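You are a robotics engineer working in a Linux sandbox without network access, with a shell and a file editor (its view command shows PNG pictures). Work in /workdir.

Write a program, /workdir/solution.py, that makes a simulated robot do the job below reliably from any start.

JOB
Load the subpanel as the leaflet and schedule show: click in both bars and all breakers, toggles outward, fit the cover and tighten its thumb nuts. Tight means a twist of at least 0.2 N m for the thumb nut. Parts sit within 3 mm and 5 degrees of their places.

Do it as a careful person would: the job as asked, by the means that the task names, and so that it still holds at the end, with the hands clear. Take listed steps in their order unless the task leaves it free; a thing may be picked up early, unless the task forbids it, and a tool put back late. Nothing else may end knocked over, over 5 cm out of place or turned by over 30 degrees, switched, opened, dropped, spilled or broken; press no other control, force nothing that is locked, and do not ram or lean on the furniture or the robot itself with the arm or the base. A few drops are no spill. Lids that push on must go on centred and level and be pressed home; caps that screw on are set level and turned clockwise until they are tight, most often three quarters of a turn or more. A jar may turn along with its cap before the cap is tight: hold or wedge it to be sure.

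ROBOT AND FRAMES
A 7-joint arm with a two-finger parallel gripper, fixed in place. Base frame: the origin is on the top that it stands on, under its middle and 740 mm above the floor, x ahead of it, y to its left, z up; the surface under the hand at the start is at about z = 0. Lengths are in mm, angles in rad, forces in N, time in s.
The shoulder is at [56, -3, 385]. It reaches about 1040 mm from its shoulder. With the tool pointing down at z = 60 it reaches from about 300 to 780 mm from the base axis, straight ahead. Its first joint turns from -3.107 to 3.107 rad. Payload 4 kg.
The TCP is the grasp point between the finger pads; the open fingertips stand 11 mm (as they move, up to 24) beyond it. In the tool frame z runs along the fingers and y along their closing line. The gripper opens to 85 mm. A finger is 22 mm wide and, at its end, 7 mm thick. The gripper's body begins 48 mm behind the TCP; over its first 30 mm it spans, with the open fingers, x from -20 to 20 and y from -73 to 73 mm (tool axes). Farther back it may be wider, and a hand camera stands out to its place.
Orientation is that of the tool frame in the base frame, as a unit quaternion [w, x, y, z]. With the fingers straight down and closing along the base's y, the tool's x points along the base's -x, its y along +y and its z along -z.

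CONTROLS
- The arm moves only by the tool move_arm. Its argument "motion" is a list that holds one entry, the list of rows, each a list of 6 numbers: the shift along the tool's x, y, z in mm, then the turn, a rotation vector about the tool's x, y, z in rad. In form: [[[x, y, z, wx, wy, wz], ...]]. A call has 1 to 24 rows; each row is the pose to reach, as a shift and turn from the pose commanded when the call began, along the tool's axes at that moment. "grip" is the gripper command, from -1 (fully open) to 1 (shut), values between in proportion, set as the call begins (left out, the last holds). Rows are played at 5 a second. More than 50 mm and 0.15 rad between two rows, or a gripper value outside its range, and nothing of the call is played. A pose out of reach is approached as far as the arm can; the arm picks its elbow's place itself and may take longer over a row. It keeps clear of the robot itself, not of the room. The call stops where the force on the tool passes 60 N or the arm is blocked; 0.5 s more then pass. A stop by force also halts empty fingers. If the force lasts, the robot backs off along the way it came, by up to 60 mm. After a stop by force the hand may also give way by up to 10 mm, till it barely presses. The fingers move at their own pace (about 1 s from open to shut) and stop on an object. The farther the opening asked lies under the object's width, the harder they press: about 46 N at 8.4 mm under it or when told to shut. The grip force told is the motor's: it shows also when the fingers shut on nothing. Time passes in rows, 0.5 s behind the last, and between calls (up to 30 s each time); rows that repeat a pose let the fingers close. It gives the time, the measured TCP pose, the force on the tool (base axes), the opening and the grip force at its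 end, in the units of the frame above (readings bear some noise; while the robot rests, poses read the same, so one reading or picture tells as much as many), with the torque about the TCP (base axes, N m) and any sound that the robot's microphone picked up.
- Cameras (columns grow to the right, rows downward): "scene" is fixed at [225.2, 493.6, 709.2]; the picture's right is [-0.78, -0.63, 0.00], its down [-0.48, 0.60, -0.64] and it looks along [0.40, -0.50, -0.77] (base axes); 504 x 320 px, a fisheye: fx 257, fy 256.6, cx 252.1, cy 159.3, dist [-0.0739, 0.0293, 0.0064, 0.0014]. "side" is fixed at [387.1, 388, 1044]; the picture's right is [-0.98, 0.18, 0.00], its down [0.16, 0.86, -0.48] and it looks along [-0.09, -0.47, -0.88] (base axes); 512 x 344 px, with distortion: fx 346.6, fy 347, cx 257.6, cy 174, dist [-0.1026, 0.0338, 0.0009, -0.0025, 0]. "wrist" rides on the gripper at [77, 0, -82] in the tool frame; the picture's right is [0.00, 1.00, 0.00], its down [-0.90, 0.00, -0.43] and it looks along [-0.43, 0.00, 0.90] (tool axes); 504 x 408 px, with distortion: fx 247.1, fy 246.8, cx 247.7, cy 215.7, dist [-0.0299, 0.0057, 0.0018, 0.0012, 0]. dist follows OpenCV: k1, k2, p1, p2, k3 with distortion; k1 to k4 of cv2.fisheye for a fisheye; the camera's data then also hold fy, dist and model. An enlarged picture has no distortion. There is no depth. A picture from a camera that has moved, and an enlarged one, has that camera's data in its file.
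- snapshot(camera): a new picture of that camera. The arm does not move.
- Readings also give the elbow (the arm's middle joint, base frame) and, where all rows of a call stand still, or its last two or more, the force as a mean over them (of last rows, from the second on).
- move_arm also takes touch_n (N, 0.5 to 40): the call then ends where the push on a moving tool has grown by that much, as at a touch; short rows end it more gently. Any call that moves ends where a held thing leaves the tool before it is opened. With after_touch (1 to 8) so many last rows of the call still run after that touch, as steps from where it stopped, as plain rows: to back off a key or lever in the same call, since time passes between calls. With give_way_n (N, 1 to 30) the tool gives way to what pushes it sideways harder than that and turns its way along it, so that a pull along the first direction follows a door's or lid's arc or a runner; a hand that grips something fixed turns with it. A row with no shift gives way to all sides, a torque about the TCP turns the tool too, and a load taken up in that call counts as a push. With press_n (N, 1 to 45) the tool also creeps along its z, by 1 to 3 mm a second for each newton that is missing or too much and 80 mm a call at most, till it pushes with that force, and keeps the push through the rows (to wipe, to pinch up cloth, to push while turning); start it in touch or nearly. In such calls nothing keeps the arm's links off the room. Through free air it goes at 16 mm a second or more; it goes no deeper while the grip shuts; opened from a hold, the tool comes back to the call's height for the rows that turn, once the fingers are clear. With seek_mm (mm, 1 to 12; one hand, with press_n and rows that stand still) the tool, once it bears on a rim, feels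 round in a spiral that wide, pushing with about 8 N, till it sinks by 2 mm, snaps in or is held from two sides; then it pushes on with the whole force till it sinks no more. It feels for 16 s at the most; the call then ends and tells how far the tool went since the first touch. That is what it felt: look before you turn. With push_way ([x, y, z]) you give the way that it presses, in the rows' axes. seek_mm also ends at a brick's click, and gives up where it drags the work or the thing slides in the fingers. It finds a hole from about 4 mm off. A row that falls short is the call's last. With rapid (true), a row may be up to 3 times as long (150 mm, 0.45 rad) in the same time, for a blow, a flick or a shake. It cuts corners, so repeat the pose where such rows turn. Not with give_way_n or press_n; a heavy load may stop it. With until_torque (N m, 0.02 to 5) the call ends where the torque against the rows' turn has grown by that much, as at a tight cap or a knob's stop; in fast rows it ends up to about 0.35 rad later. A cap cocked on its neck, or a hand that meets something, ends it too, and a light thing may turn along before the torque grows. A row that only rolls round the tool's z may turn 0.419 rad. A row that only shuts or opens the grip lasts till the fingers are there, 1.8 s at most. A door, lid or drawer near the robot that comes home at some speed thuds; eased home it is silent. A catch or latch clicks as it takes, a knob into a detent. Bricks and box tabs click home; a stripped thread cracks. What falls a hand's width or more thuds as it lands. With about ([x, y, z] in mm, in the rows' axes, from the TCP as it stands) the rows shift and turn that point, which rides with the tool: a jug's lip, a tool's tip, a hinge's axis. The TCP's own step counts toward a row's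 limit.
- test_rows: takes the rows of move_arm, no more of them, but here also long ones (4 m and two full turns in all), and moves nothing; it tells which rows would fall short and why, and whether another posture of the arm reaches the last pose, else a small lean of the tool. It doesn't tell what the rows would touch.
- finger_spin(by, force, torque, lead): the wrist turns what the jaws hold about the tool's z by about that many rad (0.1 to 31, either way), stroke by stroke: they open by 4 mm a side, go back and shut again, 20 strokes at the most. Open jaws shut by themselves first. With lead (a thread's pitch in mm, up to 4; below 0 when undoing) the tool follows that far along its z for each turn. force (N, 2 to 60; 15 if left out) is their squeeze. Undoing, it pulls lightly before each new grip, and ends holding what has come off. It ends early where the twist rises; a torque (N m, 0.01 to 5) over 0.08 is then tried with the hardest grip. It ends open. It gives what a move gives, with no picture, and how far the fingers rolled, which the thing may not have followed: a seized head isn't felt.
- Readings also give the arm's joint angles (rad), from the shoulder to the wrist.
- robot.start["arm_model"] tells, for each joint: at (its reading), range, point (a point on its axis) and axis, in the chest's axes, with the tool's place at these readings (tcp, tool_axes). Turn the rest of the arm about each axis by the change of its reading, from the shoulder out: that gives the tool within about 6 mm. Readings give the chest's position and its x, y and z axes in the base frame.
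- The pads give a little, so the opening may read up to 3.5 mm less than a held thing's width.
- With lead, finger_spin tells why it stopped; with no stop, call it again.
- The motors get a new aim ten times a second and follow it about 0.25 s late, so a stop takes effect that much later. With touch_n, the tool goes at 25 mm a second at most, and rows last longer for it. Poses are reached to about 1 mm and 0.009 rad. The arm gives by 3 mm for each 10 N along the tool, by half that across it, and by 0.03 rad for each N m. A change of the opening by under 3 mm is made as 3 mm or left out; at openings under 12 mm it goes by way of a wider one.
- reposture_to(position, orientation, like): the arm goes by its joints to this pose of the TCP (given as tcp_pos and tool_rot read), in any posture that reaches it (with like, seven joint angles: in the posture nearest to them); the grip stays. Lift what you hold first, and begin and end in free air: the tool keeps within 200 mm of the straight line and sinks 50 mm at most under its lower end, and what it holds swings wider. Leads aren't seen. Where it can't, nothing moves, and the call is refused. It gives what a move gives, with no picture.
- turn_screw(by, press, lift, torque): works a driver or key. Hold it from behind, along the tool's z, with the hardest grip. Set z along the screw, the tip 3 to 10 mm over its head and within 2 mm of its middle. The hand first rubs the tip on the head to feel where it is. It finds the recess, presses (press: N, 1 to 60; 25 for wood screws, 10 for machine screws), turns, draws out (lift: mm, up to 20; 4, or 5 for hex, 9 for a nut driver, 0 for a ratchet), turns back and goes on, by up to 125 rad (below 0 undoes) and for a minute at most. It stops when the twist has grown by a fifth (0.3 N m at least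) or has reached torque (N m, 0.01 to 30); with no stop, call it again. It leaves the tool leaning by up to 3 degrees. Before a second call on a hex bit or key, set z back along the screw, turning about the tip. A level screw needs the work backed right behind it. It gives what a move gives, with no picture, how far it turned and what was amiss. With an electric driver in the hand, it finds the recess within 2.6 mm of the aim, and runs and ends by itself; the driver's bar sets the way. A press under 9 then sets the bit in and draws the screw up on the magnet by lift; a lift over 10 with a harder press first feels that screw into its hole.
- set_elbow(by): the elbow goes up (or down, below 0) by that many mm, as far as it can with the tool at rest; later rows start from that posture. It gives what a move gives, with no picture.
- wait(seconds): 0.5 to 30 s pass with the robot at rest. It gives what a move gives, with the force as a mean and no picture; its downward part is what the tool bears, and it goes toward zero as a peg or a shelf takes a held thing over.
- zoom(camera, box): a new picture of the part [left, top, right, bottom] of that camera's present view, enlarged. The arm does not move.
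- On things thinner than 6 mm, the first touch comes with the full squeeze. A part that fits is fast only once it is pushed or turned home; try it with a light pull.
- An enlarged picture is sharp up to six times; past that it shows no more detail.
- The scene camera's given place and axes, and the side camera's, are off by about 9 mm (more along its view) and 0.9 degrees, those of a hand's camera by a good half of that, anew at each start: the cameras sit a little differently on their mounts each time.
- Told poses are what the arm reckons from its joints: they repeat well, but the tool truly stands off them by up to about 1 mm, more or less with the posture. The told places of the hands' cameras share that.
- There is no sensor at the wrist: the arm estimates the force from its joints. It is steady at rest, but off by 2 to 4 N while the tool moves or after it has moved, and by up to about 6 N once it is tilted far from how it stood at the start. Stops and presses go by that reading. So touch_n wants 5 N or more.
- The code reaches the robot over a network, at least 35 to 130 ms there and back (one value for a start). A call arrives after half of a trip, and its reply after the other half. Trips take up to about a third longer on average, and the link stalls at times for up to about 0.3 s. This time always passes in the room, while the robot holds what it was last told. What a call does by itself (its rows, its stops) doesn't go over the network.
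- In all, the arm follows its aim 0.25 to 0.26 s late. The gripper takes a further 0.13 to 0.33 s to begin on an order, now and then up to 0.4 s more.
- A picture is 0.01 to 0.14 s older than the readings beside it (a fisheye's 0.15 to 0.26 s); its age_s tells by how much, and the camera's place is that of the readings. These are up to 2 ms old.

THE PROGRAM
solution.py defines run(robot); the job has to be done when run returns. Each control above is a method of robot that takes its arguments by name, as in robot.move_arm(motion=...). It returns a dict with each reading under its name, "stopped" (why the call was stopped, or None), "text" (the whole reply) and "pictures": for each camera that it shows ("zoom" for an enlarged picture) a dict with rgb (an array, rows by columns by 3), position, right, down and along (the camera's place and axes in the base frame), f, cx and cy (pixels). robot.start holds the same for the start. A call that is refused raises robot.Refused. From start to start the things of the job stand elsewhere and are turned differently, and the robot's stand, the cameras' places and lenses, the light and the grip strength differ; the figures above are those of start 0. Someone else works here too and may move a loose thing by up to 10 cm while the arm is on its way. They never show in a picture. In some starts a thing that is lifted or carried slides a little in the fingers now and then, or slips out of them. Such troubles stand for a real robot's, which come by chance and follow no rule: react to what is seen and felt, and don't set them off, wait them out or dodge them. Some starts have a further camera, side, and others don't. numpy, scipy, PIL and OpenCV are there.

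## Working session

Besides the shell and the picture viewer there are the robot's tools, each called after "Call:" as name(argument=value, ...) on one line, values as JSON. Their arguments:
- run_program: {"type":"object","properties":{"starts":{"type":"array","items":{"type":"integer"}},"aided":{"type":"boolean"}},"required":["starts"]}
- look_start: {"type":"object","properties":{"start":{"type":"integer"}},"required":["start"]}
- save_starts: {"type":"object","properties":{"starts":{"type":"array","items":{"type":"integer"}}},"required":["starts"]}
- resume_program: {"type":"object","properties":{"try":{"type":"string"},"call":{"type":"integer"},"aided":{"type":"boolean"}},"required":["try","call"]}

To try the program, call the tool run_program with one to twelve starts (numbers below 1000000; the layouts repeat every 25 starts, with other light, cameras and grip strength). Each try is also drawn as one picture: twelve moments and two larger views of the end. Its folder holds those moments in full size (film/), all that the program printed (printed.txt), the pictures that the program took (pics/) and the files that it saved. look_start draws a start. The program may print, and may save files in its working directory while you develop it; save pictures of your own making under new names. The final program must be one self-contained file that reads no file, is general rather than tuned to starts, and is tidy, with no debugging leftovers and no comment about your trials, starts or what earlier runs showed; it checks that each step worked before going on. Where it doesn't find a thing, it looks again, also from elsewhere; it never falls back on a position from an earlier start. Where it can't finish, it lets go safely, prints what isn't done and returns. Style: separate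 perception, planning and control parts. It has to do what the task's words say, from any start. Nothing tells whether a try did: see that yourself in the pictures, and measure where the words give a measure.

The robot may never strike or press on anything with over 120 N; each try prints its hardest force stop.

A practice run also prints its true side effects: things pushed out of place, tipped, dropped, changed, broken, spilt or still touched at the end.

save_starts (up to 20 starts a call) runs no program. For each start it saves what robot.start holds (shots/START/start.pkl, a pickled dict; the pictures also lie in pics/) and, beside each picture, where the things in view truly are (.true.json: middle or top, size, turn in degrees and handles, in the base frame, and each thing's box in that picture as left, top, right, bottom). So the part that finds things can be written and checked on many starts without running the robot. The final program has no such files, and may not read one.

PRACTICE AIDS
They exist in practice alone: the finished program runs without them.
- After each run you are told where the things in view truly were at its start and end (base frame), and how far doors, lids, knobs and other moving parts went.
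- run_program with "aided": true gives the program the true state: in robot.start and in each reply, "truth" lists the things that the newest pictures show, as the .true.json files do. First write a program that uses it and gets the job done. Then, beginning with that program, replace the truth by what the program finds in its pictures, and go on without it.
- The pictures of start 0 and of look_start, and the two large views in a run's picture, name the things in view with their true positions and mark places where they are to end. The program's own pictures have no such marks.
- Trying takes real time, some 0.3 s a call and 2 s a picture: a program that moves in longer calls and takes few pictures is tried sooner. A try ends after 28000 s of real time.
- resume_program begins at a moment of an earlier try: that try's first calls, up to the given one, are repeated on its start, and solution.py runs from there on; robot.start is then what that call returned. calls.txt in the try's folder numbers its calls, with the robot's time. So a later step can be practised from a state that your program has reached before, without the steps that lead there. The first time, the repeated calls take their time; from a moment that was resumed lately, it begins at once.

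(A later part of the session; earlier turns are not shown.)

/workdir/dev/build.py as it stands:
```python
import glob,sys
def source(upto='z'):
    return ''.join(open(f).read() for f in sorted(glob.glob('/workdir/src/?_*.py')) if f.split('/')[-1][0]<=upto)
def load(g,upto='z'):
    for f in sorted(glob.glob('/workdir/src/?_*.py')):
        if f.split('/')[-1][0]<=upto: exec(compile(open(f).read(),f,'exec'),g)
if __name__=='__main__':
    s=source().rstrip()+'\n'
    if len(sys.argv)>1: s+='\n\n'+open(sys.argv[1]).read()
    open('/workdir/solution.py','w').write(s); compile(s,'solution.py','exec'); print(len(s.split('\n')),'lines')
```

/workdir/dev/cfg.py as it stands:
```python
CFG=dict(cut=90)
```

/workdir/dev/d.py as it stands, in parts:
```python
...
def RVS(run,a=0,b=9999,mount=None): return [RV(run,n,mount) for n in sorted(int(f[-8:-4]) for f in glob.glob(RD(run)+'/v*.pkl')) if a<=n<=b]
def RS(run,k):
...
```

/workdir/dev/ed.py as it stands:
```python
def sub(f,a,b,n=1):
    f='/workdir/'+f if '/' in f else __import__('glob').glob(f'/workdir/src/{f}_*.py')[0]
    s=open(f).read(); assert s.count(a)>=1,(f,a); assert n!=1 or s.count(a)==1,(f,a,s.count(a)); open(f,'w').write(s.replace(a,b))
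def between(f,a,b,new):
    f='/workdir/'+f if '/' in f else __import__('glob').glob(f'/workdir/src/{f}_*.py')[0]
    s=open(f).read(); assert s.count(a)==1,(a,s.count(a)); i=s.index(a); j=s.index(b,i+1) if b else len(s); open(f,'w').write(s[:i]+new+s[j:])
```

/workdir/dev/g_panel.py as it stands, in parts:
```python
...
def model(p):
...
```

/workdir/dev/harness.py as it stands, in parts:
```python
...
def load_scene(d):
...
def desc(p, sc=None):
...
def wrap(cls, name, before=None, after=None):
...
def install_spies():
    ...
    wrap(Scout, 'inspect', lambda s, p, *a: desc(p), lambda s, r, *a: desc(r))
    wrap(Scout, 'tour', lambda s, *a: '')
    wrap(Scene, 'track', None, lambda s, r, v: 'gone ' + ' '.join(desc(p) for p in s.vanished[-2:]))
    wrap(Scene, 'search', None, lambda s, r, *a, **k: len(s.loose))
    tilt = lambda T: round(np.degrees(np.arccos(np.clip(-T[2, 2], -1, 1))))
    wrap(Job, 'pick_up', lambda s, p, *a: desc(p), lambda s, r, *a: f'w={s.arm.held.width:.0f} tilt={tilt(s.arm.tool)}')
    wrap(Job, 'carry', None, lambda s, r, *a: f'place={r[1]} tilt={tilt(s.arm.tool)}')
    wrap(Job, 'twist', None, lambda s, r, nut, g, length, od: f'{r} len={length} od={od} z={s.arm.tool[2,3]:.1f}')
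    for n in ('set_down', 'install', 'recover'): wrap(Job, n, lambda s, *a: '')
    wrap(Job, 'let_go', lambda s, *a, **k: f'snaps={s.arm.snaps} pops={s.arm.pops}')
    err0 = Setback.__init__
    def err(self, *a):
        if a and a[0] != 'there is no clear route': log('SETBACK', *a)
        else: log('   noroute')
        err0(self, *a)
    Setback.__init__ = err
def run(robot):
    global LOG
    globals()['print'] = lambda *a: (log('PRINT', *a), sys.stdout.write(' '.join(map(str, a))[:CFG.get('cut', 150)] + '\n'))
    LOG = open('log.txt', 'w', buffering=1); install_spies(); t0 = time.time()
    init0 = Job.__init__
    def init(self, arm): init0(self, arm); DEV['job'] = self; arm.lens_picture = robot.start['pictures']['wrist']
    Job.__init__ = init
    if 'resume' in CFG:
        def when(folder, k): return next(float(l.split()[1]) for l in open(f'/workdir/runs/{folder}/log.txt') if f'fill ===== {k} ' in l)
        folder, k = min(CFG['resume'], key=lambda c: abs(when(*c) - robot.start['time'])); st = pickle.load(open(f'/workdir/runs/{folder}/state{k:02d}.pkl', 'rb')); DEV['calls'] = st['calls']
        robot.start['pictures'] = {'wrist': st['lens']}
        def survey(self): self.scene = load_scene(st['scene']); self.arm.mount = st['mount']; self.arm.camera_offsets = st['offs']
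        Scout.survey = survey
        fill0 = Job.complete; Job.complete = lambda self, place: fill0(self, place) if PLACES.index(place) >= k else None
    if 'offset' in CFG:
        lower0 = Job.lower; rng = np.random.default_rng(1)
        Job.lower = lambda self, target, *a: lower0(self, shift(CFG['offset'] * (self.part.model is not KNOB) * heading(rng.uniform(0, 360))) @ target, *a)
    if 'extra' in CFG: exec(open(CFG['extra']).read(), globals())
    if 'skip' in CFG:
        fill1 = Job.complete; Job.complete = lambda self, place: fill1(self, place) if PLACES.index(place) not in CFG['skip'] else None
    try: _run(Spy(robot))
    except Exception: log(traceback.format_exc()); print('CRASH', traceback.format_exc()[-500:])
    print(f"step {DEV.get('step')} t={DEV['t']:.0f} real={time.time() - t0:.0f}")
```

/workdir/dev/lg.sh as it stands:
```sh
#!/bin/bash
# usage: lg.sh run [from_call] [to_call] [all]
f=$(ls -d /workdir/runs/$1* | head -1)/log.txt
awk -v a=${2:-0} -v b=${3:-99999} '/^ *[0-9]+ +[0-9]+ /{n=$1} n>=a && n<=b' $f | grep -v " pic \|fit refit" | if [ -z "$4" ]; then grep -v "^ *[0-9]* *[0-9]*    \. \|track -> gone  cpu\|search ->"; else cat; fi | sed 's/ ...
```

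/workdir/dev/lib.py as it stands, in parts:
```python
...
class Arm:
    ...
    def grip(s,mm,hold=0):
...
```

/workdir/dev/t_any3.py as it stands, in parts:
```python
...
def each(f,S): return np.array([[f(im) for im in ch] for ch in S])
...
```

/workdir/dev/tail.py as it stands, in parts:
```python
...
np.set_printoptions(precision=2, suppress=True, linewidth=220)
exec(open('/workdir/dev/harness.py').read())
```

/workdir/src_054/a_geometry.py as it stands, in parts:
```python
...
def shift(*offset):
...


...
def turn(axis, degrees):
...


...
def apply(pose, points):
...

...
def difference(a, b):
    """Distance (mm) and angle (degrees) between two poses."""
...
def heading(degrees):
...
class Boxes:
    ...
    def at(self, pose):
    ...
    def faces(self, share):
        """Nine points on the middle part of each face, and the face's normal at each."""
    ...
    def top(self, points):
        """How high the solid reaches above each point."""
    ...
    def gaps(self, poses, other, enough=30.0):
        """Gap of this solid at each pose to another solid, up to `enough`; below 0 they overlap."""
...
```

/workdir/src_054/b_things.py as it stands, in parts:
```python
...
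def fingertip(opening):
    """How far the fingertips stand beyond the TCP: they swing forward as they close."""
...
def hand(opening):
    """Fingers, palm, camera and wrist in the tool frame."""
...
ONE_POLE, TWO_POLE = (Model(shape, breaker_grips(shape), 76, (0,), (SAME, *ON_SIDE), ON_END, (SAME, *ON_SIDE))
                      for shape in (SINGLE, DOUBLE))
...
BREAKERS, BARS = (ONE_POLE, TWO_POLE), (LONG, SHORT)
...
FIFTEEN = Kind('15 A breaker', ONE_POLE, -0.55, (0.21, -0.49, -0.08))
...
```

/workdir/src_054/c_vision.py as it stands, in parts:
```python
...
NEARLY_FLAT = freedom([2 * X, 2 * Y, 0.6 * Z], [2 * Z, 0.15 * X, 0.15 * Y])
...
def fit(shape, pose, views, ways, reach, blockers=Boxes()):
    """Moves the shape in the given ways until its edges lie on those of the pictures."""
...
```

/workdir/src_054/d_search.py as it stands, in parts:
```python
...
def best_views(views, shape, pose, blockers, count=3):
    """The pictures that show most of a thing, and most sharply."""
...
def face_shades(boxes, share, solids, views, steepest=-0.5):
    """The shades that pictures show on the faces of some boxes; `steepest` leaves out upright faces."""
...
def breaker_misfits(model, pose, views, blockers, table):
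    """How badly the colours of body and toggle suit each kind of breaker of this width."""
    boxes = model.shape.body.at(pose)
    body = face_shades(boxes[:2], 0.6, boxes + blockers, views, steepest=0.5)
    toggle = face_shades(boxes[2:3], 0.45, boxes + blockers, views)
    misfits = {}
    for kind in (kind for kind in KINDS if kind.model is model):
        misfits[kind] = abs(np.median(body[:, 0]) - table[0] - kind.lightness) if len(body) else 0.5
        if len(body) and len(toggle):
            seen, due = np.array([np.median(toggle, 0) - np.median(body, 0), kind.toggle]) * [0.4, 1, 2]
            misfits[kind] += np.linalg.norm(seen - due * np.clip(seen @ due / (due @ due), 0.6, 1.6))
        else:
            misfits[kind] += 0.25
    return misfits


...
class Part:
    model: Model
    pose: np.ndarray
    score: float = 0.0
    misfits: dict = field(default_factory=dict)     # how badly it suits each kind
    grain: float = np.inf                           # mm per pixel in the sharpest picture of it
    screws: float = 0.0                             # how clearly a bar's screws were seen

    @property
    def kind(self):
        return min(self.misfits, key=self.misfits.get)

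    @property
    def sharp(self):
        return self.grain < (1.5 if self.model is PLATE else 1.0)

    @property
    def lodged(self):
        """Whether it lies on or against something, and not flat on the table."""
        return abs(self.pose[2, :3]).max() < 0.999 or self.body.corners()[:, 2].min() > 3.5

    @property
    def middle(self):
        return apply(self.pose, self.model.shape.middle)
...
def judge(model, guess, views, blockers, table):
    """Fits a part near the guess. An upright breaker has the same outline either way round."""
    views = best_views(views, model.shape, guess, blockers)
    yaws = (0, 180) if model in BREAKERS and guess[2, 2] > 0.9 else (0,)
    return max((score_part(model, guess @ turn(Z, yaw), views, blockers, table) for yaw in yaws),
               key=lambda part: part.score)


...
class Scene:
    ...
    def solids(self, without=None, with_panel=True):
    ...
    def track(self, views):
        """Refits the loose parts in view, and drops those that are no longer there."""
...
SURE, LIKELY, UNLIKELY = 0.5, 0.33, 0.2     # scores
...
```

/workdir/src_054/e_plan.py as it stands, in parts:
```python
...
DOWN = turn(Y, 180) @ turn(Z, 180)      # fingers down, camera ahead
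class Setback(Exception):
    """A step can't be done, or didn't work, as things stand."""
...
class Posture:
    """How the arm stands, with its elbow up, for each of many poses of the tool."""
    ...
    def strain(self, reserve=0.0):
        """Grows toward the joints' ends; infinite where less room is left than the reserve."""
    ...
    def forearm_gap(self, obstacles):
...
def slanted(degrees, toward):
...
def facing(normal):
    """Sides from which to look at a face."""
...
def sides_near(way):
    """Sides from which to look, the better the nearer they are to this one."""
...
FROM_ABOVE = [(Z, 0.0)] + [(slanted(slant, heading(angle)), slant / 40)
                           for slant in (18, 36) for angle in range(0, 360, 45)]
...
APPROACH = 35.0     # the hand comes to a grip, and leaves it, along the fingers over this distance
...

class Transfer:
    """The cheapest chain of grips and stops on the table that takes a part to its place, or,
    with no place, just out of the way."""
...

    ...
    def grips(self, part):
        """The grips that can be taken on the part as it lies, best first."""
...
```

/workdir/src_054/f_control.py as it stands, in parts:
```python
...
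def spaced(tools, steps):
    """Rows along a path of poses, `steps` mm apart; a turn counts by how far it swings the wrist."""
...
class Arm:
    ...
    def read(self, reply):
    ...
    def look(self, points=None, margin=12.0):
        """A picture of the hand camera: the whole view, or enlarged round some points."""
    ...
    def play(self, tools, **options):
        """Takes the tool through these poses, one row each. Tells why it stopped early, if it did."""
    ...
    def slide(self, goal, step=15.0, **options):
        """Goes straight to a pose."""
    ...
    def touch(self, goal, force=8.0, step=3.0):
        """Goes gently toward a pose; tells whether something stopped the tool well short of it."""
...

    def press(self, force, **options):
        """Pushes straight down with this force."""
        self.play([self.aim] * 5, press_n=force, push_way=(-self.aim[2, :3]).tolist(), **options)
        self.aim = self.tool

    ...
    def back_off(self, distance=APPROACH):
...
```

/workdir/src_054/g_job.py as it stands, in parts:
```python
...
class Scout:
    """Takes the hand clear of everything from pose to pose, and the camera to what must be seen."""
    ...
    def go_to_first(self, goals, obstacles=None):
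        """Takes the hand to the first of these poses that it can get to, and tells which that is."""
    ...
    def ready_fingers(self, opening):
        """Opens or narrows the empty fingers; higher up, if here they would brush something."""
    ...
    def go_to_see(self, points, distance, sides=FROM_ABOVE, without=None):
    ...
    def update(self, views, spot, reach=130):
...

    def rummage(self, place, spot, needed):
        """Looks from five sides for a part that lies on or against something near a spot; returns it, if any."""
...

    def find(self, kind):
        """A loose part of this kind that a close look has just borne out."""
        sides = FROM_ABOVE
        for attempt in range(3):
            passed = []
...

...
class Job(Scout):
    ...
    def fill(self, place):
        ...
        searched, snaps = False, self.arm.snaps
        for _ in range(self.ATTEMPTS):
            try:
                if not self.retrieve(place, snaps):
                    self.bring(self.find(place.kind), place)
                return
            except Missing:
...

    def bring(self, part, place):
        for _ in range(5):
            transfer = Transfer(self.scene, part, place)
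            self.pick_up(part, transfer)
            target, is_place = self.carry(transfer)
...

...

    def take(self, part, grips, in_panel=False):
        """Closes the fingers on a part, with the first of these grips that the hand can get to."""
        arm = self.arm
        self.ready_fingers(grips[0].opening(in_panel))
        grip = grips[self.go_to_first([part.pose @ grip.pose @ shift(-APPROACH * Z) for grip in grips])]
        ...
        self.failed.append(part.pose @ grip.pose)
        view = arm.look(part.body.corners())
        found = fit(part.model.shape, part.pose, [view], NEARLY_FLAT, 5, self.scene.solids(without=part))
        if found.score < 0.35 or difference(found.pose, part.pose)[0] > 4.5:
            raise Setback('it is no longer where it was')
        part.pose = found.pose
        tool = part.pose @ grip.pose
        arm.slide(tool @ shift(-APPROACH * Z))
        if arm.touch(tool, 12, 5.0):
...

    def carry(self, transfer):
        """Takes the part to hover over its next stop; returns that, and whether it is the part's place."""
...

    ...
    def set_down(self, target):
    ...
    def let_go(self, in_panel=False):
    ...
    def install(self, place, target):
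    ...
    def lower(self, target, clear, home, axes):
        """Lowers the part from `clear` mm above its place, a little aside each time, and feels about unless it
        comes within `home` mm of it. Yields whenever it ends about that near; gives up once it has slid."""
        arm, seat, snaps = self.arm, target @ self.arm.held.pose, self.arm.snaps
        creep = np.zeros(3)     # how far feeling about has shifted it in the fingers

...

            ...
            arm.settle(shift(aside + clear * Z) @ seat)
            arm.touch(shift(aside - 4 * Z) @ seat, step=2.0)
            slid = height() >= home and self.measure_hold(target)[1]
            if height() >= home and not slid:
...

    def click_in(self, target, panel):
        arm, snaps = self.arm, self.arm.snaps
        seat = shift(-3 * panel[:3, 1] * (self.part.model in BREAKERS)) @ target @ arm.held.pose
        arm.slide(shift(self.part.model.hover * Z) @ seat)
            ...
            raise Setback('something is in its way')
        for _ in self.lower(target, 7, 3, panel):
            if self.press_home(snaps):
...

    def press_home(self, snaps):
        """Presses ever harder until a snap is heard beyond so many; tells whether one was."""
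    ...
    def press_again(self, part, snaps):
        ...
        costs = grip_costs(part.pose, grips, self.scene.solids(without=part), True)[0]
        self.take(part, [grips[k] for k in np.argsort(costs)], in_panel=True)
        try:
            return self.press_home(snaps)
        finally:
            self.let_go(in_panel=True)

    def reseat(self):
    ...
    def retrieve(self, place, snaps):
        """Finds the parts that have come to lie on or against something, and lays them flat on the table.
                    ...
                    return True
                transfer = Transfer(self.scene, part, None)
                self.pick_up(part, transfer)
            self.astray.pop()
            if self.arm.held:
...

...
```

```bash
cd /workdir && cat > tmp/e1.py <<'E'
exec(open('/workdir/dev/ed.py').read())
# perception
sub('d',"""    toggle = face_shades(boxes[2:3], 0.45, boxes + blockers, views)
""","""    toggle = np.vstack([face_shades(boxes[2:3], share, boxes + blockers, views) for share in (0.45, 0.7)])
    toggle = toggle[np.argsort(toggle[:, 0])[:len(toggle) // 2]]        # the lighter half may be its numerals
""")
sub('d','''    """Fits a part near the guess. An upright breaker has the same outline either way round."""
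    views = best_views(views, model.shape, guess, blockers)
    yaws = (0, 180) if model in BREAKERS and guess[2, 2] > 0.9 else (0,)
''','''    """Fits a part near the guess. But for its toggle, a breaker has the same outline either way round."""
    views = best_views(views, model.shape, guess, blockers)
    yaws = (0, 180) if model in BREAKERS else (0,)
''')
sub('d','''    @property
    def lodged(self):''','''    @property
    def certain(self):
        """Whether it was seen so well that no other kind comes near."""
        best, second, *_ = *sorted(self.misfits.values()), np.inf
        return self.score > SURE and second > best + 0.15

    @property
    def lodged(self):''')
# planning
sub('e','''class Transfer:
''','''def drags(scene, part):
    """Ways to draw a part into the open with the shut fingers on its top, best first: poses of the tool, and shifts."""
    obstacles, body, shut = scene.solids(without=part), part.body, hand(0)
    spots, normals = body[body.half.prod(1).argmax()].faces(0.7)
    turns = [turn(Z, swing) @ turn(Y, slant) @ turn(Z, roll) @ DOWN
             for slant in range(0, 61, 15) for swing in range(0, 360, 30) for roll in range(0, 360, 90)]
    tips = [shut[[0, 7]].at(pose).corners() for pose in turns]
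    tips = [tip[tip[:, 2] < tip[:, 2].min() + 0.1].mean(0) for tip in tips]
    tools = np.array([shift(spot - tip) @ pose for spot in spots[normals[:, 2] > 0.7] for pose, tip in zip(turns, tips)])
    options = []
    for way in (70 * heading(angle) for angle in range(0, 360, 15)):
        steps = np.array([shift(share * way) for share in np.linspace(0, 1, 8)])
        room = body.gaps(steps, obstacles, 80)
        if room.min() > min(room[0], 2) - 1:
            costs = np.where(shut.gaps(tools, body) > -0.5, tools[:, 2, 2] - room[-1] / 20, np.inf)
            costs -= (tools[:, :3, 3] + fingertip(0) * tools[:, :3, 2] - part.middle) @ way / 2000     # pull, not push
            for poses in (tools @ shift(-APPROACH * Z), *(step @ tools for step in steps[[0, 3, 7]])):
                posture = Posture(poses)
                clear = (shut.gaps(poses, obstacles, 5) > 3) & (posture.forearm_gap(obstacles) > 15)
                costs += np.where(clear, posture.strain() / 4, np.inf)
            options += [(costs[k], tools[k], way) for k in np.argsort(costs)[:2] if np.isfinite(costs[k])]
    return [option[1:] for option in sorted(options, key=lambda option: option[0])]


class Transfer:
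''')
# control
sub('g','''    def rummage(self''','''    def doubt_neighbours(self, part):
        """Looks from two more sides at whatever seems to lie by a part, and forgets what that doesn't bear out."""
        scene = self.scene
        for other in [each for each in scene.loose if np.linalg.norm(each.middle - part.middle) < 150]:
            if other is not part and other.score < SURE:
                views, corners = [], other.body.corners()
                for way in (scene.panel[:3, 0], -scene.panel[:3, 0]):
                    self.go_to_see(corners, 300, sides_near(slanted(25, way)), without=other)
                    views.append(self.arm.look(corners, 25))
                if judge(other.model, other.pose, views, scene.solids(without=other), scene.table).score < LIKELY:
                    scene.loose.remove(other)

    def rummage(self''')
sub('g','''    def find(self, kind):
        """A loose part of this kind that a close look has just borne out."""
        sides = FROM_ABOVE
''','''    def find(self, kind, sides=FROM_ABOVE):
        """A loose part of this kind that a close look has just borne out."""
''')
sub('g','''        for _ in range(self.ATTEMPTS):
            try:
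                if not self.retrieve(place, snaps):
                    self.bring(self.find(place.kind), place)
''','''        for attempt in range(self.ATTEMPTS):
            sides = sides_near(slanted(20, heading(100 * attempt))) if attempt > 1 else FROM_ABOVE
            try:
                if not self.retrieve(place, snaps):
                    self.bring(self.find(place.kind, sides), place)
''')
between('g','''            transfer = Transfer(self.scene, part, place)
''','''    def take(self''','''            target, is_place = self.carry(self.pick_up(part, place))
            if is_place:
                return self.install(place, target)
            unsure = self.arm.held.play or not part.certain
            self.set_down(target)
            if unsure:
                part = self.find(place.kind)
        raise Setback('it could not be turned the right way')

    def pick_up(self, part, place):
        """Lifts a part by the grip that best takes it to this place, or just away; returns the plan for that."""
        transfer = Transfer(self.scene, part, place)
        if not (grips := transfer.grips(part)):
            self.doubt_neighbours(part)
            transfer = Transfer(self.scene, part, place)
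        if not (grips := grips or transfer.grips(part)):
            self.drag(part)
            raise Setback('there was no room for the fingers')
        grips.sort(key=lambda grip: sum(max(difference(part.pose @ grip.pose, tool)) < 12 for tool in self.failed))
        self.take(part, grips)
        self.arm.slide(shift(20 * Z) @ self.arm.aim, 10)
        return transfer

    def drag(self, part):
        """Draws a part out of a tight spot, with the shut fingers pressed lightly on its top."""
        arm, options = self.arm, drags(self.scene, part)
        self.ready_fingers(0)
        tool, way = options[self.go_to_first([tool @ shift(-APPROACH * Z) for tool, _ in options])]
        arm.touch(tool @ shift(6 * Z), 6)
        if difference(arm.tool, tool)[0] < 5:
            arm.press(8, along=way)
            part.pose = shift((arm.tool - tool)[:3, 3] * (X + Y)) @ part.pose
        arm.back_off()

''')
sub('g','''        view = arm.look(part.body.corners())
        found = fit(part.model.shape, part.pose, [view], NEARLY_FLAT, 5, self.scene.solids(without=part))
        if found.score < 0.35 or difference(found.pose, part.pose)[0] > 4.5:
            raise Setback('it is no longer where it was')
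        part.pose = found.pose
        tool = part.pose @ grip.pose
''','''        part.pose = self.confirm(part)
        tool = part.pose @ grip.pose
''')
sub('g','''    def carry(self, transfer):''','''    def confirm(self, part):
        """Just where a part lies before the fingers, provided that it lies as was thought."""
        shape, others = part.model.shape, self.scene.solids(without=part)
        views = [self.arm.look(part.body.corners())]
        found = fit(shape, part.pose, views, NEARLY_FLAT, 5, others)
        if found.score < 0.35 or difference(found.pose, part.pose)[0] > 4.5:
            raise Setback('it is no longer where it was')
        if part.model in BREAKERS:
            if fit(shape, found.pose @ turn(Z, 180), views, NEARLY_FLAT, 5, others).weight > 1.15 * found.weight:
                raise Setback('its toggle is at the other end')
        return found.pose

    def carry(self, transfer):''')
sub('g','''        comes within `home` mm of it. Yields whenever it ends about that near; gives up once it has slid."""
        arm, seat, snaps = self.arm, target @ self.arm.held.pose, self.arm.snaps
''','''        comes within `home` mm of it. Whenever it ends about that near, yields how many snaps had been heard
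        before; gives up once it has slid."""
        arm, seat = self.arm, target @ self.arm.held.pose
''')
sub('g','''            arm.touch(shift(aside - 4 * Z) @ seat, step=2.0)
''','''            snaps = arm.snaps
            arm.touch(shift(aside - 4 * Z) @ seat, step=2.0)
''')
sub('g','''                yield
''','''                yield snaps
''')
sub('g','''        arm, snaps = self.arm, self.arm.snaps
        seat = shift(-3''','''        arm = self.arm
        seat = shift(-3''')
sub('g','for _ in self.lower(target, 7, 3, panel):','for snaps in self.lower(target, 7, 3, panel):')
sub('g','''        self.take(part, [grips[k] for k in np.argsort(costs)], in_panel=True)
        try:
            return self.press_home(snaps)
        finally:
            self.let_go(in_panel=True)
''','''        seat = part.pose
        try:
            self.take(part, [grips[k] for k in np.argsort(costs)], in_panel=True)
            return self.press_home(snaps)
        finally:
            part.pose = seat
            if self.part:
                self.let_go(in_panel=True)
''')
sub('g','''                transfer = Transfer(self.scene, part, None)
                self.pick_up(part, transfer)
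''','''                transfer = self.pick_up(part, None)
''')
sub('f','''    def press(self, force, **options):
        """Pushes straight down with this force."""
        self.play([self.aim] * 5, press_n=force, push_way=(-self.aim[2, :3]).tolist(), **options)
''','''    def press(self, force, along=None, **options):
        """Pushes straight down with this force, and keeps it up along a shift if one is given."""
        rows = [self.aim] * 5 + ([] if along is None else spaced([self.aim, shift(along) @ self.aim], 5))
        self.play(rows, press_n=force, push_way=(-self.aim[2, :3]).tolist(), **options)
''')
E
python tmp/e1.py && cat > tmp/a11.py <<'E'
import sys; sys.path.insert(0,'/workdir/dev')
from d import *
run,n=sys.argv[1],int(sys.argv[2])
sc,st=RS(run,n); sc.loose=[]
res=[p for p,n in pickle.load(open(f'tmp/map_{run}.pkl','rb')) if n==0]
if '437' in run:
    v=RVS(run,632,635)[0]; res=[p.pose for p in v.scene.loose if p.kind is FIFTEEN]+res
T=Transfer(sc,Part(ONE_POLE,sc.panel),None)
for pose in res[:16]:
    t0=time.time(); part=Part(ONE_POLE,pose,1,{FIFTEEN:0}); o=drags(sc,part); t=time.time()-t0
    if o:
        tool,way=o[0]; after=len(T.grips(Part(ONE_POLE,shift(way)@pose,1,{FIFTEEN:0})))
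        print(part.middle.round(),len(o),f'{t:.0f}s way',way.round(),'tilt',round(np.degrees(np.arccos(-tool[2,2]))),'at',(apply(tool,fingertip(0)*Z)-part.middle).round(),'grips after',after,flush=True)
    else: print(part.middle.round(),'none',f'{t:.0f}s',flush=True)
E
python tmp/a11.py 054_start437 6 > tmp/o1.txt 2>&1 & python tmp/a11.py 054_start436 6 > tmp/o2.txt 2>&1; wait; cut -c1-170 tmp/o1.txt tmp/o2.txt
```

```text
[116. 223.  12.] 24 8s way [-35.  61.   0.] tilt 15 at [-5. 23. 15.] grips after 5
[ 90. 167.  12.] none 5s
[ 59. 197.  12.] 30 8s way [35. 61.  0.] tilt 45 at [17. 30. 18.] grips after 151
[ 87. 195.  12.] 20 6s way [-35.  61.   0.] tilt 45 at [-13.  29.  18.] grips after 4
[131. 250.  12.] 26 6s way [-35.  61.   0.] tilt 15 at [-22.  33.  15.] grips after 9
[123. 152.  12.] none 4s
[ 81. 205.  12.] 22 7s way [-35.  61.   0.] tilt 30 at [-19.  29.  16.] grips after 4
[113. 157.  12.] none 3s
[126. 252.  12.] 26 6s way [-49.  49.   0.] tilt 15 at [-38.  15.  15.] grips after 6
[112. 155.  12.] none 3s
[ 84. 160.  12.] none 4s
[119. 175.  12.] 14 4s way [-35.  61.   0.] tilt 60 at [-18.  26.  19.] grips after 87
[ 30. 178.  12.] 26 7s way [18. 68.  0.] tilt 45 at [ 8. 26. 20.] grips after 4
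[105. 163.  12.] none 3s
[107. 157.  12.] none 4s
[107. 228.  12.] 22 7s way [-35.  61.   0.] tilt 15 at [-28.  24.  15.] grips after 6
[ 116. -125.   12.] 4 2s way [-49. -49.   0.] tilt 45 at [ 14. -23.  18.] grips after 55
[ 43. 248.  12.] 14 4s way [70.  0.  0.] tilt 15 at [26. 11. 15.] grips after 70
[ 154. -100.   12.] 4 2s way [35. 61.  0.] tilt 30 at [12. 27. 16.] grips after 0
[  4. 210.  12.] none 3s
[  76. -167.   12.] 4 1s way [-61. -35.   0.] tilt 30 at [-26.  15.  16.] grips after 5
[  76. -151.   12.] 6 2s way [-49. -49.   0.] tilt 15 at [-10. -26.  15.] grips after 145
[191. -38.  12.] 10 2s way [18. 68.  0.] tilt 30 at [-10.  35.  16.] grips after 89
[  92. -157.   12.] 4 2s way [-61. -35.   0.] tilt 30 at [-33.  -6.  16.] grips after 3
[ 29. 258.  12.] 14 5s way [70.  0.  0.] tilt 30 at [21. 19. 16.] grips after 15
[ 59. 191.  12.] none 7s
[155. -88.  12.] 4 1s way [35. 61.  0.] tilt 45 at [-4. 24. 18.] grips after 0
[ 63. 279.  12.] 18 3s way [ 61. -35.   0.] tilt 15 at [ 16. -14.  15.] grips after 4
[ 30. 178.  12.] none 4s
[ 25. 237.  12.] 12 5s way [70.  0.  0.] tilt 30 at [ 9. 20. 16.] grips after 13
[159. -81.  12.] 6 3s way [35. 61.  0.] tilt 30 at [18. 10. 16.] grips after 0
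[ 76. 268.  12.] 30 4s way [61. 35.  0.] tilt 15 at [14. 14. 15.] grips after 72
```

```bash
cd /workdir && cat > dev/x_at.py <<'E'
# dev hook: resume with the scene as it stood at a later picture
if CFG.get('at', {}).get(folder):
    _p = pickle.load(open(f"/workdir/runs/{folder}/v{CFG['at'][folder]:04d}.pkl", 'rb'))
    def survey(self, st=pickle.load(open(f'/workdir/runs/{folder}/state{k:02d}.pkl', 'rb'))):
        self.scene = load_scene(_p['scene']); self.arm.mount = st['mount']; self.arm.camera_offsets = st['offs']
    Scout.survey = survey
E
python - <<'E'
exec(open('/workdir/dev/ed.py').read())
sub('dev/harness.py',"if 'extra' in CFG: exec(open(CFG['extra']).read(), globals())","if 'resume' in CFG: globals().update(folder=folder, k=k)\n    if 'extra' in CFG: exec(open(CFG['extra']).read(), globals())")
sub('dev/harness.py',"    for n in ('set_down', 'install', 'recover')","    for n in ('drag', 'doubt_neighbours'): wrap(Job, n, lambda s, p: desc(p), lambda s, r, p: (desc(p), len(s.scene.loose)))\n    for n in ('set_down', 'install', 'recover')")
E
cat dev/tail.py; echo "CFG=dict(cut=90, resume=[('054_start437',6)], at={'054_start437':632}, extra='/workdir/dev/x_at.py', stop=8)" > dev/cfg.py; python dev/build.py dev/tail.py; sed -n '628,633p' runs/054_start437/calls.txt | cut -c1-100; head -3 runs/054_start437/calls.txt | cut -c1-100
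```

```text
# ---------------- development harness ----------------
import sys, time, pickle, os, traceback, glob
np.set_printoptions(precision=2, suppress=True, linewidth=220)
exec(open('/workdir/dev/harness.py').read())
2437 lines
628 1362.5 s snapshot
629 1362.7 s zoom
630 1372.1 s move_arm
631 1372.2 s snapshot
632 1372.3 s zoom
633 1378.0 s move_arm
1 1.8 s move_arm
2 5.2 s move_arm
3 5.4 s snapshot
```

Call:
resume_program(try="054_start437", call=629)

```text
start 437: the program ran to its end; ended at 1517 s after 72 calls; force stops 0; side effects: none; picture: runs/055_start437/film.png
truly, at the start (base frame, mm): subpanel middle [302.0, 156.0, 42.0], turned -89.0 degrees; panel cover middle [259.0, -165.0, 9.0], turned 85.0 degrees; neutral bar middle [445.0, -159.0, 9.0], turned 18.0 degrees; ground bar middle [573.0, -153.0, 7.0], turned 22.0 degrees; dryer breaker middle [243.0, 709.0, 25.0], turned 98.0 degrees; fifteen amp breaker middle [26.0, 303.0, 12.0], turned 132.0 degrees; ground fault breaker middle [201.0, 358.0, 34.0], turned -93.0 degrees; fifteen amp breaker middle [461.0, 640.0, 12.0], turned -65.0 degrees; fifteen amp breaker middle [153.0, 472.0, 12.0], turned -127.0 degrees; ground fault breaker middle [471.0, 389.0, 12.0], turned -78.0 degrees; twenty amp breaker middle [296.0, 594.0, 12.0], turned 117.0 degrees; arc fault breaker middle [111.0, 585.0, 12.0], turned 75.0 degrees; twenty amp breaker middle [304.0, 372.0, 12.0], turned 8.0 degrees; range breaker middle [512.0, 518.0, 25.0], turned 93.0 degrees; arc fault breaker middle [345.0, 459.0, 12.0], turned 11.0 degrees; twenty amp breaker middle [477.0, 287.0, 12.0], turned -111.0 degrees
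truly, at the end (base frame, mm): subpanel middle [303.0, 157.0, 42.0], turned -89.0 degrees; panel cover middle [259.0, -165.0, 9.0], turned 85.0 degrees; neutral bar middle [300.0, 270.0, 47.0], turned 91.0 degrees; ground bar middle [305.0, 44.0, 47.0], turned -89.0 degrees; dryer breaker middle [365.0, 200.0, 48.0], turned -89.0 degrees; fifteen amp breaker middle [276.0, 198.0, 48.0], turned -89.0 degrees; ground fault breaker middle [226.0, 196.0, 48.0], turned -89.0 degrees; fifteen amp breaker middle [251.0, 197.0, 48.0], turned -89.0 degrees; fifteen amp breaker middle [327.0, 199.0, 48.0], turned -89.0 degrees; ground fault breaker middle [302.0, 198.0, 48.0], turned -89.0 degrees; twenty amp breaker middle [296.0, 594.0, 12.0], turned 117.0 degrees; arc fault breaker middle [111.0, 585.0, 12.0], turned 75.0 degrees; twenty amp breaker middle [304.0, 372.0, 12.0], turned 8.0 degrees; range breaker middle [512.0, 518.0, 25.0], turned 93.0 degrees; arc fault breaker middle [345.0, 459.0, 12.0], turned 11.0 degrees; twenty amp breaker middle [477.0, 287.0, 12.0], turned -111.0 degrees
15 A breaker, left column, place 5: there was no room for the fingers; trying again
Stopped: dev stop. Not done: 20 A breaker (right column, place 1); arc fault breaker (righ
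step 8 t=1516 real=137
```

```bash
cd /workdir && W=200 dev/lg.sh 055 0 9999 all | sed 's/ q \[[^]]*\]//' | head -34
```

```text
 502 0 fill ===== 6 15 A breaker left column, place 5
 502 0 inspect <15 A brea [116 223 12] -y s=0.50 g=0.3 mis=0.27/1.26>
 503 1367 . 4 p [108.9 237.2 177.3] F [-0.2 1.2 -0.6] Tz -0.03 op 84.8 el 778
 505 1367 track -> gone cpu=0.1
 505 1367 search -> 11 cpu=2.6
 505 1367 inspect -> <15 A brea [116 223 12] -y s=0.58 g=0.3 mis=0.10/1.45> cpu=2.8
 505 1367 pick_up <15 A brea [116 223 12] -y s=0.58 g=0.3 mis=0.10/1.45>
 505 1367 doubt_neighbours <15 A brea [116 223 12] -y s=0.58 g=0.3 mis=0.10/1.45>
 505 1367 doubt_neighbours -> ('<15 A brea [116 223 12] -y s=0.58 g=0.3 mis=0.10/1.45>', 11) cpu=0.0
 505 1367 drag <15 A brea [116 223 12] -y s=0.58 g=0.3 mis=0.10/1.45>
 506 1386 . 1 grip=1.0 p [108.9 237.5 177.4] F [-0.2 1.2 -0.5] Tz -0.03 op 0.0 el 778
 507 1391 . 17 p [124.9 253.9 83.8] F [-1.3 0.6 1. ] Tz -0.01 op 0.0 el 672
 508 1393 . set_elbow by=300 p [124.5 254.1 83.9] F [-1.1 0. 0.9] Tz 0.04 op 0.0 el 688 OOR row 1
 509 1396 . 14 touch_n=6 p [116.3 249.3 48.8] F [-0.7 -0.5 -0.1] Tz 0.0 op 0.0 el 656 stopped in row 14: touch
 510 1401 . 20 press_n=8 push_way= p [ 82.8 309.1 48.5] F [ 1.6 -2.1 7.6] Tz -0.06 op 0.0 el 651
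 511 1402 . 3 p [ 89.3 314.5 79.6] F [-1.3 1.2 -0.6] Tz 0.0 op 0.0 el 677
 511 1402 drag -> ('<15 A brea [ 83 283 12] -y s=0.58 g=0.3 mis=0.10/1.45>', 11) cpu=8.2
 511 1402 SETBACK there was no room for the fingers
 511 1402 PRINT 15 A breaker, left column, place 5: there was no room for the fingers; trying again
 511 1402 recover 
 511 1402 inspect <15 A brea [ 83 283 12] -y s=0.58 g=0.3 mis=0.10/1.45>
 512 1404 . 3 p [111.8 298.6 173.1] F [-1.4 0. -0.3] Tz -0.07 op 0.0 el 749
 514 1404 track -> gone cpu=0.1
 514 1404 search -> 11 cpu=4.3
 514 1404 inspect -> <15 A brea [ 83 284 12] -y s=0.60 g=0.3 mis=0.22/1.35> cpu=4.6
 514 1404 pick_up <15 A brea [ 83 284 12] -y s=0.60 g=0.3 mis=0.22/1.35>
 515 1411 . 1 grip=-0.27 p [112. 298.6 172.7] F [-1.2 0.1 -0.2] Tz -0.03 op 54.1 el 748
 516 1415 . 13 p [ 33. 294.3 55.8] F [-0.3 1.6 1.2] Tz 0.09 op 54.1 el 631
 517 1415 fit confirm s=0.74 seen=0.40 [-0.5 -0. -0.8 -0. -0.1 -0. ]
 517 1415 fit confirm s=0.59 seen=0.42 [ 0.3 -0. -0.2 0. -0.4 -0. ]
 518 1416 . 1 p [ 34.7 293.7 58.7] F [-0.6 1.6 -0.3] Tz -0.06 op 54.1 el 632
 519 1418 . 8 touch_n=12 p [ 51.9 289.2 28.2] F [0. 1.4 1.2] Tz 0.17 op 54.1 el 605
 520 1419 . 1 p [ 51.8 289.5 28.5] F [0. 1.5 1.1] Tz 0.16 op 54.1 el 605
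 521 1421 . 1 grip=1.0 p [ 51.9 289.6 28.6] F [-0.1 0.7 1.1] Tz 0.07 op 41.9 el 606
```

```bash
cd /workdir && echo "CFG=dict(cut=90, resume=[('054_start434',1)], stop=2)" > dev/cfg.py
```

```text
(no output)
```

Call:
resume_program(try="054_start434", call=105)

```text
start 434: the program ran to its end; ended at 414 s after 66 calls; force stops 0; side effects: none; picture: runs/056_start434/film.png
truly, at the start (base frame, mm): subpanel middle [269.0, 106.0, 42.0], turned -86.0 degrees; panel cover middle [260.0, -247.0, 9.0], turned -83.0 degrees; neutral bar middle [441.0, -73.0, 9.0], turned 11.0 degrees; ground bar middle [592.0, -215.0, 7.0], turned 142.0 degrees; dryer breaker middle [395.0, 332.0, 25.0], turned 15.0 degrees; fifteen amp breaker middle [283.0, 340.0, 12.0], turned -135.0 degrees; ground fault breaker middle [-15.0, 516.0, 12.0], turned 71.0 degrees; fifteen amp breaker middle [286.0, 423.0, 34.0], turned -87.0 degrees; fifteen amp breaker middle [302.0, 646.0, 12.0], turned -32.0 degrees; ground fault breaker middle [122.0, 329.0, 12.0], turned 101.0 degrees; twenty amp breaker middle [436.0, 545.0, 12.0], turned 92.0 degrees; arc fault breaker middle [134.0, 495.0, 12.0], turned -95.0 degrees; twenty amp breaker middle [421.0, 444.0, 12.0], turned -156.0 degrees; range breaker middle [340.0, 569.0, 25.0], turned 177.0 degrees; arc fault breaker middle [230.0, 537.0, 12.0], turned 83.0 degrees; twenty amp breaker middle [-7.0, 341.0, 12.0], turned -34.0 degrees
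truly, at the end (base frame, mm): subpanel middle [270.0, 106.0, 42.0], turned -86.0 degrees; panel cover middle [260.0, -247.0, 9.0], turned -83.0 degrees; neutral bar middle [262.0, 219.0, 47.0], turned 95.0 degrees; ground bar middle [278.0, -6.0, 47.0], turned -85.0 degrees; dryer breaker middle [395.0, 332.0, 25.0], turned 15.0 degrees; fifteen amp breaker middle [283.0, 340.0, 12.0], turned -135.0 degrees; ground fault breaker middle [-15.0, 516.0, 12.0], turned 71.0 degrees; fifteen amp breaker middle [286.0, 423.0, 34.0], turned -87.0 degrees; fifteen amp breaker middle [302.0, 646.0, 12.0], turned -32.0 degrees; ground fault breaker middle [122.0, 329.0, 12.0], turned 101.0 degrees; twenty amp breaker middle [436.0, 545.0, 12.0], turned 92.0 degrees; arc fault breaker middle [134.0, 495.0, 12.0], turned -95.0 degrees; twenty amp breaker middle [421.0, 444.0, 12.0], turned -156.0 degrees; range breaker middle [340.0, 569.0, 25.0], turned 177.0 degrees; arc fault breaker middle [230.0, 537.0, 12.0], turned 83.0 degrees; twenty amp breaker middle [-7.0, 341.0, 12.0], turned -34.0 degrees
Stopped: dev stop. Not done: dryer breaker (left column, place 1); 15 A breaker (left colu
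step 2 t=414 real=103
```

```bash
cd /workdir && W=170 dev/lg.sh 056 | head -24; echo "CFG=dict(cut=90, resume=[('054_start435',7)], stop=8)" > dev/cfg.py
```

```text
 105 0 fill ===== 1 ground bar right holder
 105 0 inspect <ground ba [ 592 -215 7] -x s=0.72 g=1.5 scr=0.0>
 110 295 inspect -> <ground ba [ 592 -215 7] -x s=0.76 g=0.2 scr=1.0> cpu=2.4
 110 295 pick_up <ground ba [ 592 -215 7] -x s=0.76 g=0.2 scr=1.0>
 110 295 doubt_neighbours <ground ba [ 592 -215 7] -x s=0.76 g=0.2 scr=1.0>
 115 307 doubt_neighbours -> ('<ground ba [ 592 -215 7] -x s=0.76 g=0.2 scr=1.0>', 16) cpu=0.4
 119 313 fit confirm s=0.90 seen=0.90 [ 0.6 0.4 0.4 0.1 -0. -0.1]
 124 320 pick_up -> w=18 tilt=60 cpu=5.2
 128 328 in_hand s=0.75 seen=0.67 w=177 [ 0.5 0.8 0.6 -0. 0. -0. ] 
 128 328 carry -> place=False tilt=30 cpu=1.1
 128 328 set_down 
 130 332 let_go snaps=0 pops=0
 132 335 pick_up <ground ba [ 513 -218 45] -y s=0.76 g=0.2 scr=1.0>
 137 347 fit confirm s=0.74 seen=0.68 [-1.1 -0. 1.1 0. 0. -0. ]
 142 354 pick_up -> w=14 tilt=45 cpu=1.2
 146 362 in_hand s=0.81 seen=0.14 w=133 [-0.8 0.1 -0.8 0. -0. -0.1] 
 146 362 carry -> place=False tilt=45 cpu=0.4
 146 362 set_down 
 148 366 let_go snaps=0 pops=0
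 150 370 pick_up <ground ba [ 513 -218 9] +z s=0.76 g=0.2 scr=1.0>
 153 375 fit confirm s=0.89 seen=0.95 [ 0.2 1. 0. -0. 0. -0.3]
 158 381 pick_up -> w=14 tilt=15 cpu=1.2
 160 386 in_hand s=0.79 seen=0.70 w=279 [-0. 0.2 0.3 0. -0. 0.1] 
 160 386 carry -> place=True tilt=15 cpu=0.7
```

Call:
resume_program(try="054_start435", call=420)

```text
start 435: the program ran to its end; ended at 976 s after 62 calls; force stops 0; side effects: none; picture: runs/057_start435/film.png
truly, at the start (base frame, mm): subpanel middle [310.0, 150.0, 42.0], turned -90.0 degrees; panel cover middle [259.0, -209.0, 9.0], turned -97.0 degrees; neutral bar middle [490.0, 1.0, 9.0], turned 9.0 degrees; ground bar middle [538.0, -364.0, 7.0], turned -6.0 degrees; dryer breaker middle [405.0, 354.0, 25.0], turned 81.0 degrees; fifteen amp breaker middle [232.0, 596.0, 12.0], turned -89.0 degrees; ground fault breaker middle [92.0, 263.0, 12.0], turned -74.0 degrees; fifteen amp breaker middle [128.0, 635.0, 12.0], turned 126.0 degrees; fifteen amp breaker middle [92.0, 461.0, 12.0], turned 86.0 degrees; ground fault breaker middle [477.0, 232.0, 12.0], turned -133.0 degrees; twenty amp breaker middle [316.0, 636.0, 12.0], turned -53.0 degrees; arc fault breaker middle [140.0, 357.0, 12.0], turned -166.0 degrees; twenty amp breaker middle [302.0, 490.0, 12.0], turned -87.0 degrees; range breaker middle [486.0, 660.0, 25.0], turned -174.0 degrees; arc fault breaker middle [201.0, 482.0, 12.0], turned 78.0 degrees; twenty amp breaker middle [290.0, 349.0, 12.0], turned -54.0 degrees
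truly, at the end (base frame, mm): subpanel middle [311.0, 150.0, 42.0], turned -90.0 degrees; panel cover middle [259.0, -209.0, 9.0], turned -97.0 degrees; neutral bar middle [311.0, 263.0, 47.0], turned 90.0 degrees; ground bar middle [310.0, 37.0, 47.0], turned -90.0 degrees; dryer breaker middle [374.0, 191.0, 48.0], turned -90.0 degrees; fifteen amp breaker middle [260.0, 191.0, 48.0], turned -90.0 degrees; ground fault breaker middle [234.0, 191.0, 48.0], turned -90.0 degrees; fifteen amp breaker middle [336.0, 191.0, 48.0], turned -90.0 degrees; fifteen amp breaker middle [285.0, 191.0, 48.0], turned -90.0 degrees; ground fault breaker middle [311.0, 191.0, 48.0], turned -90.0 degrees; twenty amp breaker middle [316.0, 636.0, 12.0], turned -53.0 degrees; arc fault breaker middle [140.0, 357.0, 12.0], turned -166.0 degrees; twenty amp breaker middle [302.0, 490.0, 12.0], turned -87.0 degrees; range breaker middle [486.0, 660.0, 25.0], turned -174.0 degrees; arc fault breaker middle [201.0, 482.0, 12.0], turned 78.0 degrees; twenty amp breaker middle [290.0, 349.0, 12.0], turned -54.0 degrees
ground fault breaker, left column, place 6: it is no longer where it was; trying again
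Stopped: dev stop. Not done: 20 A breaker (right column, place 1); arc fault breaker (righ
step 8 t=976 real=101
```

```bash
cd /workdir && W=170 dev/lg.sh 057 | head -40
```

```text
 420 0 fill ===== 7 ground fault breaker left column, place 6
 420 0 inspect <ground fa [ 92 263 12] -y s=0.74 g=0.3 mis=0.09/0.44>
 423 872 track -> gone <ground fa [ 92 263 12] -y s=0.74 g=0.3 mis=0.09/0.44> cpu=0.2
 423 872 inspect -> None cpu=3.2
 423 872 inspect <ground fa [ 49 279 12] +y s=0.20 g=0.4 mis=0.49/0.54>
 426 876 track -> gone <ground fa [ 92 263 12] -y s=0.74 g=0.3 mis=0.09/0.44> cpu=0.2
 426 876 inspect -> <ground fa [ 41 277 12] -y s=0.37 g=0.4 mis=0.24/0.59> cpu=2.3
 426 876 pick_up <ground fa [ 41 277 12] -y s=0.37 g=0.4 mis=0.24/0.59>
 429 882 fit confirm s=0.87 seen=0.40 [-0.3 -0. 4.5 -0. 0.1 0.1]
 429 882 SETBACK it is no longer where it was
 429 882 PRINT ground fault breaker, left column, place 6: it is no longer where it was; trying again
 429 882 recover 
 429 882 inspect <ground fa [ 41 277 12] -y s=0.37 g=0.4 mis=0.24/0.59>
 432 885 track -> gone <ground fa [ 92 263 12] -y s=0.74 g=0.3 mis=0.09/0.44> cpu=0.2
 432 885 inspect -> <ground fa [ 37 275 12] -y s=0.67 g=0.3 mis=0.29/0.71> cpu=3.3
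 432 885 pick_up <ground fa [ 37 275 12] -y s=0.67 g=0.3 mis=0.29/0.71>
 434 891 fit confirm s=0.83 seen=0.39 [-0.3 -0.1 0.2 0. 0. 0.1]
 434 891 fit confirm s=0.82 seen=0.39 [-0. -0. 0. 0. -0. 0.1]
 439 898 pick_up -> w=44 tilt=30 cpu=1.0
 441 901 in_hand s=0.86 seen=0.12 w=210 [-1.3 0.1 0.5 0. -0.1 0.3] 
 441 901 carry -> place=False tilt=30 cpu=1.1
 441 901 set_down 
 443 906 let_go snaps=0 pops=0
 445 908 pick_up <ground fa [ 29 489 12] -y s=0.67 g=0.3 mis=0.29/0.71>
 447 914 fit confirm s=0.79 seen=0.45 [ 1.9 -0.5 -0.5 -0. -0.4 0. ]
 447 914 fit confirm s=0.65 seen=0.45 [-0.1 0.1 0.1 -0. 0.1 -0. ]
 452 921 pick_up -> w=42 tilt=30 cpu=1.2
 455 928 in_hand s=0.77 seen=0.19 w=304 [-0.1 0.6 -0.5 -0.1 -0. 0. ] 
 455 928 carry -> place=False tilt=60 cpu=1.0
 455 928 set_down 
 457 933 let_go snaps=0 pops=0
 459 935 pick_up <ground fa [ 29 489 34] +z s=0.67 g=0.3 mis=0.29/0.71>
 463 947 fit confirm s=0.68 seen=0.51 [ 0. 0.5 -0.2 0.1 -0. 0.3]
 463 947 fit confirm s=0.57 seen=0.50 [-0.1 0. 0.1 -0.1 -0. 0. ]
 468 955 pick_up -> w=42 tilt=8 cpu=1.1
 470 958 in_hand s=0.63 seen=0.43 w=321 [-0.4 -0.6 0.4 -0.1 -0. -0. ] 
 470 958 carry -> place=True tilt=8 cpu=1.4
 470 958 install 
 470 958 fit install s=0.64 seen=0.14 [ 0.1 0.1 0.3 -0. -0. -0. ]
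 478 970 let_go snaps=1 pops=0
```

```bash
cd /workdir && cat > tmp/e2.py <<'E'
exec(open('/workdir/dev/ed.py').read())
between('g','''        if now and now.model in BARS:
''','''    def update(self''','''        for side in (1, -1):
            if now in self.scene.loose and not now.certain and now.model in BARS + BREAKERS:
                with suppress(Setback):
                    self.go_to_see(now.body.corners(), 240, facing(side * now.pose[:3, 2]), without=now)
                    views.append(self.arm.look(now.body.corners()))
                    self.scene.track(views[1:])
        return now if now in self.scene.loose else None

''')
between('d','''        """Whether it was seen so well that no other kind comes near."""''','''    @property
    def lodged''','''        """Whether it was seen so well that no other kind comes near, nor is a bar's top in doubt."""
        best, second, *_ = *sorted(self.misfits.values()), np.inf
        return self.score > SURE and second > best + 0.15 and (self.model not in BARS or self.screws > 0.8)

''')
E
python tmp/e2.py; echo "CFG=dict(cut=80)" > dev/cfg.py; python dev/build.py dev/tail.py; awk 'length>120{print FILENAME": "FNR}' src/*.py; df -h /workdir | tail -1
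```

```text
2436 lines
src/e_plan.py: 307
/dev/vda        252G  4.5G   77G   6% /
```

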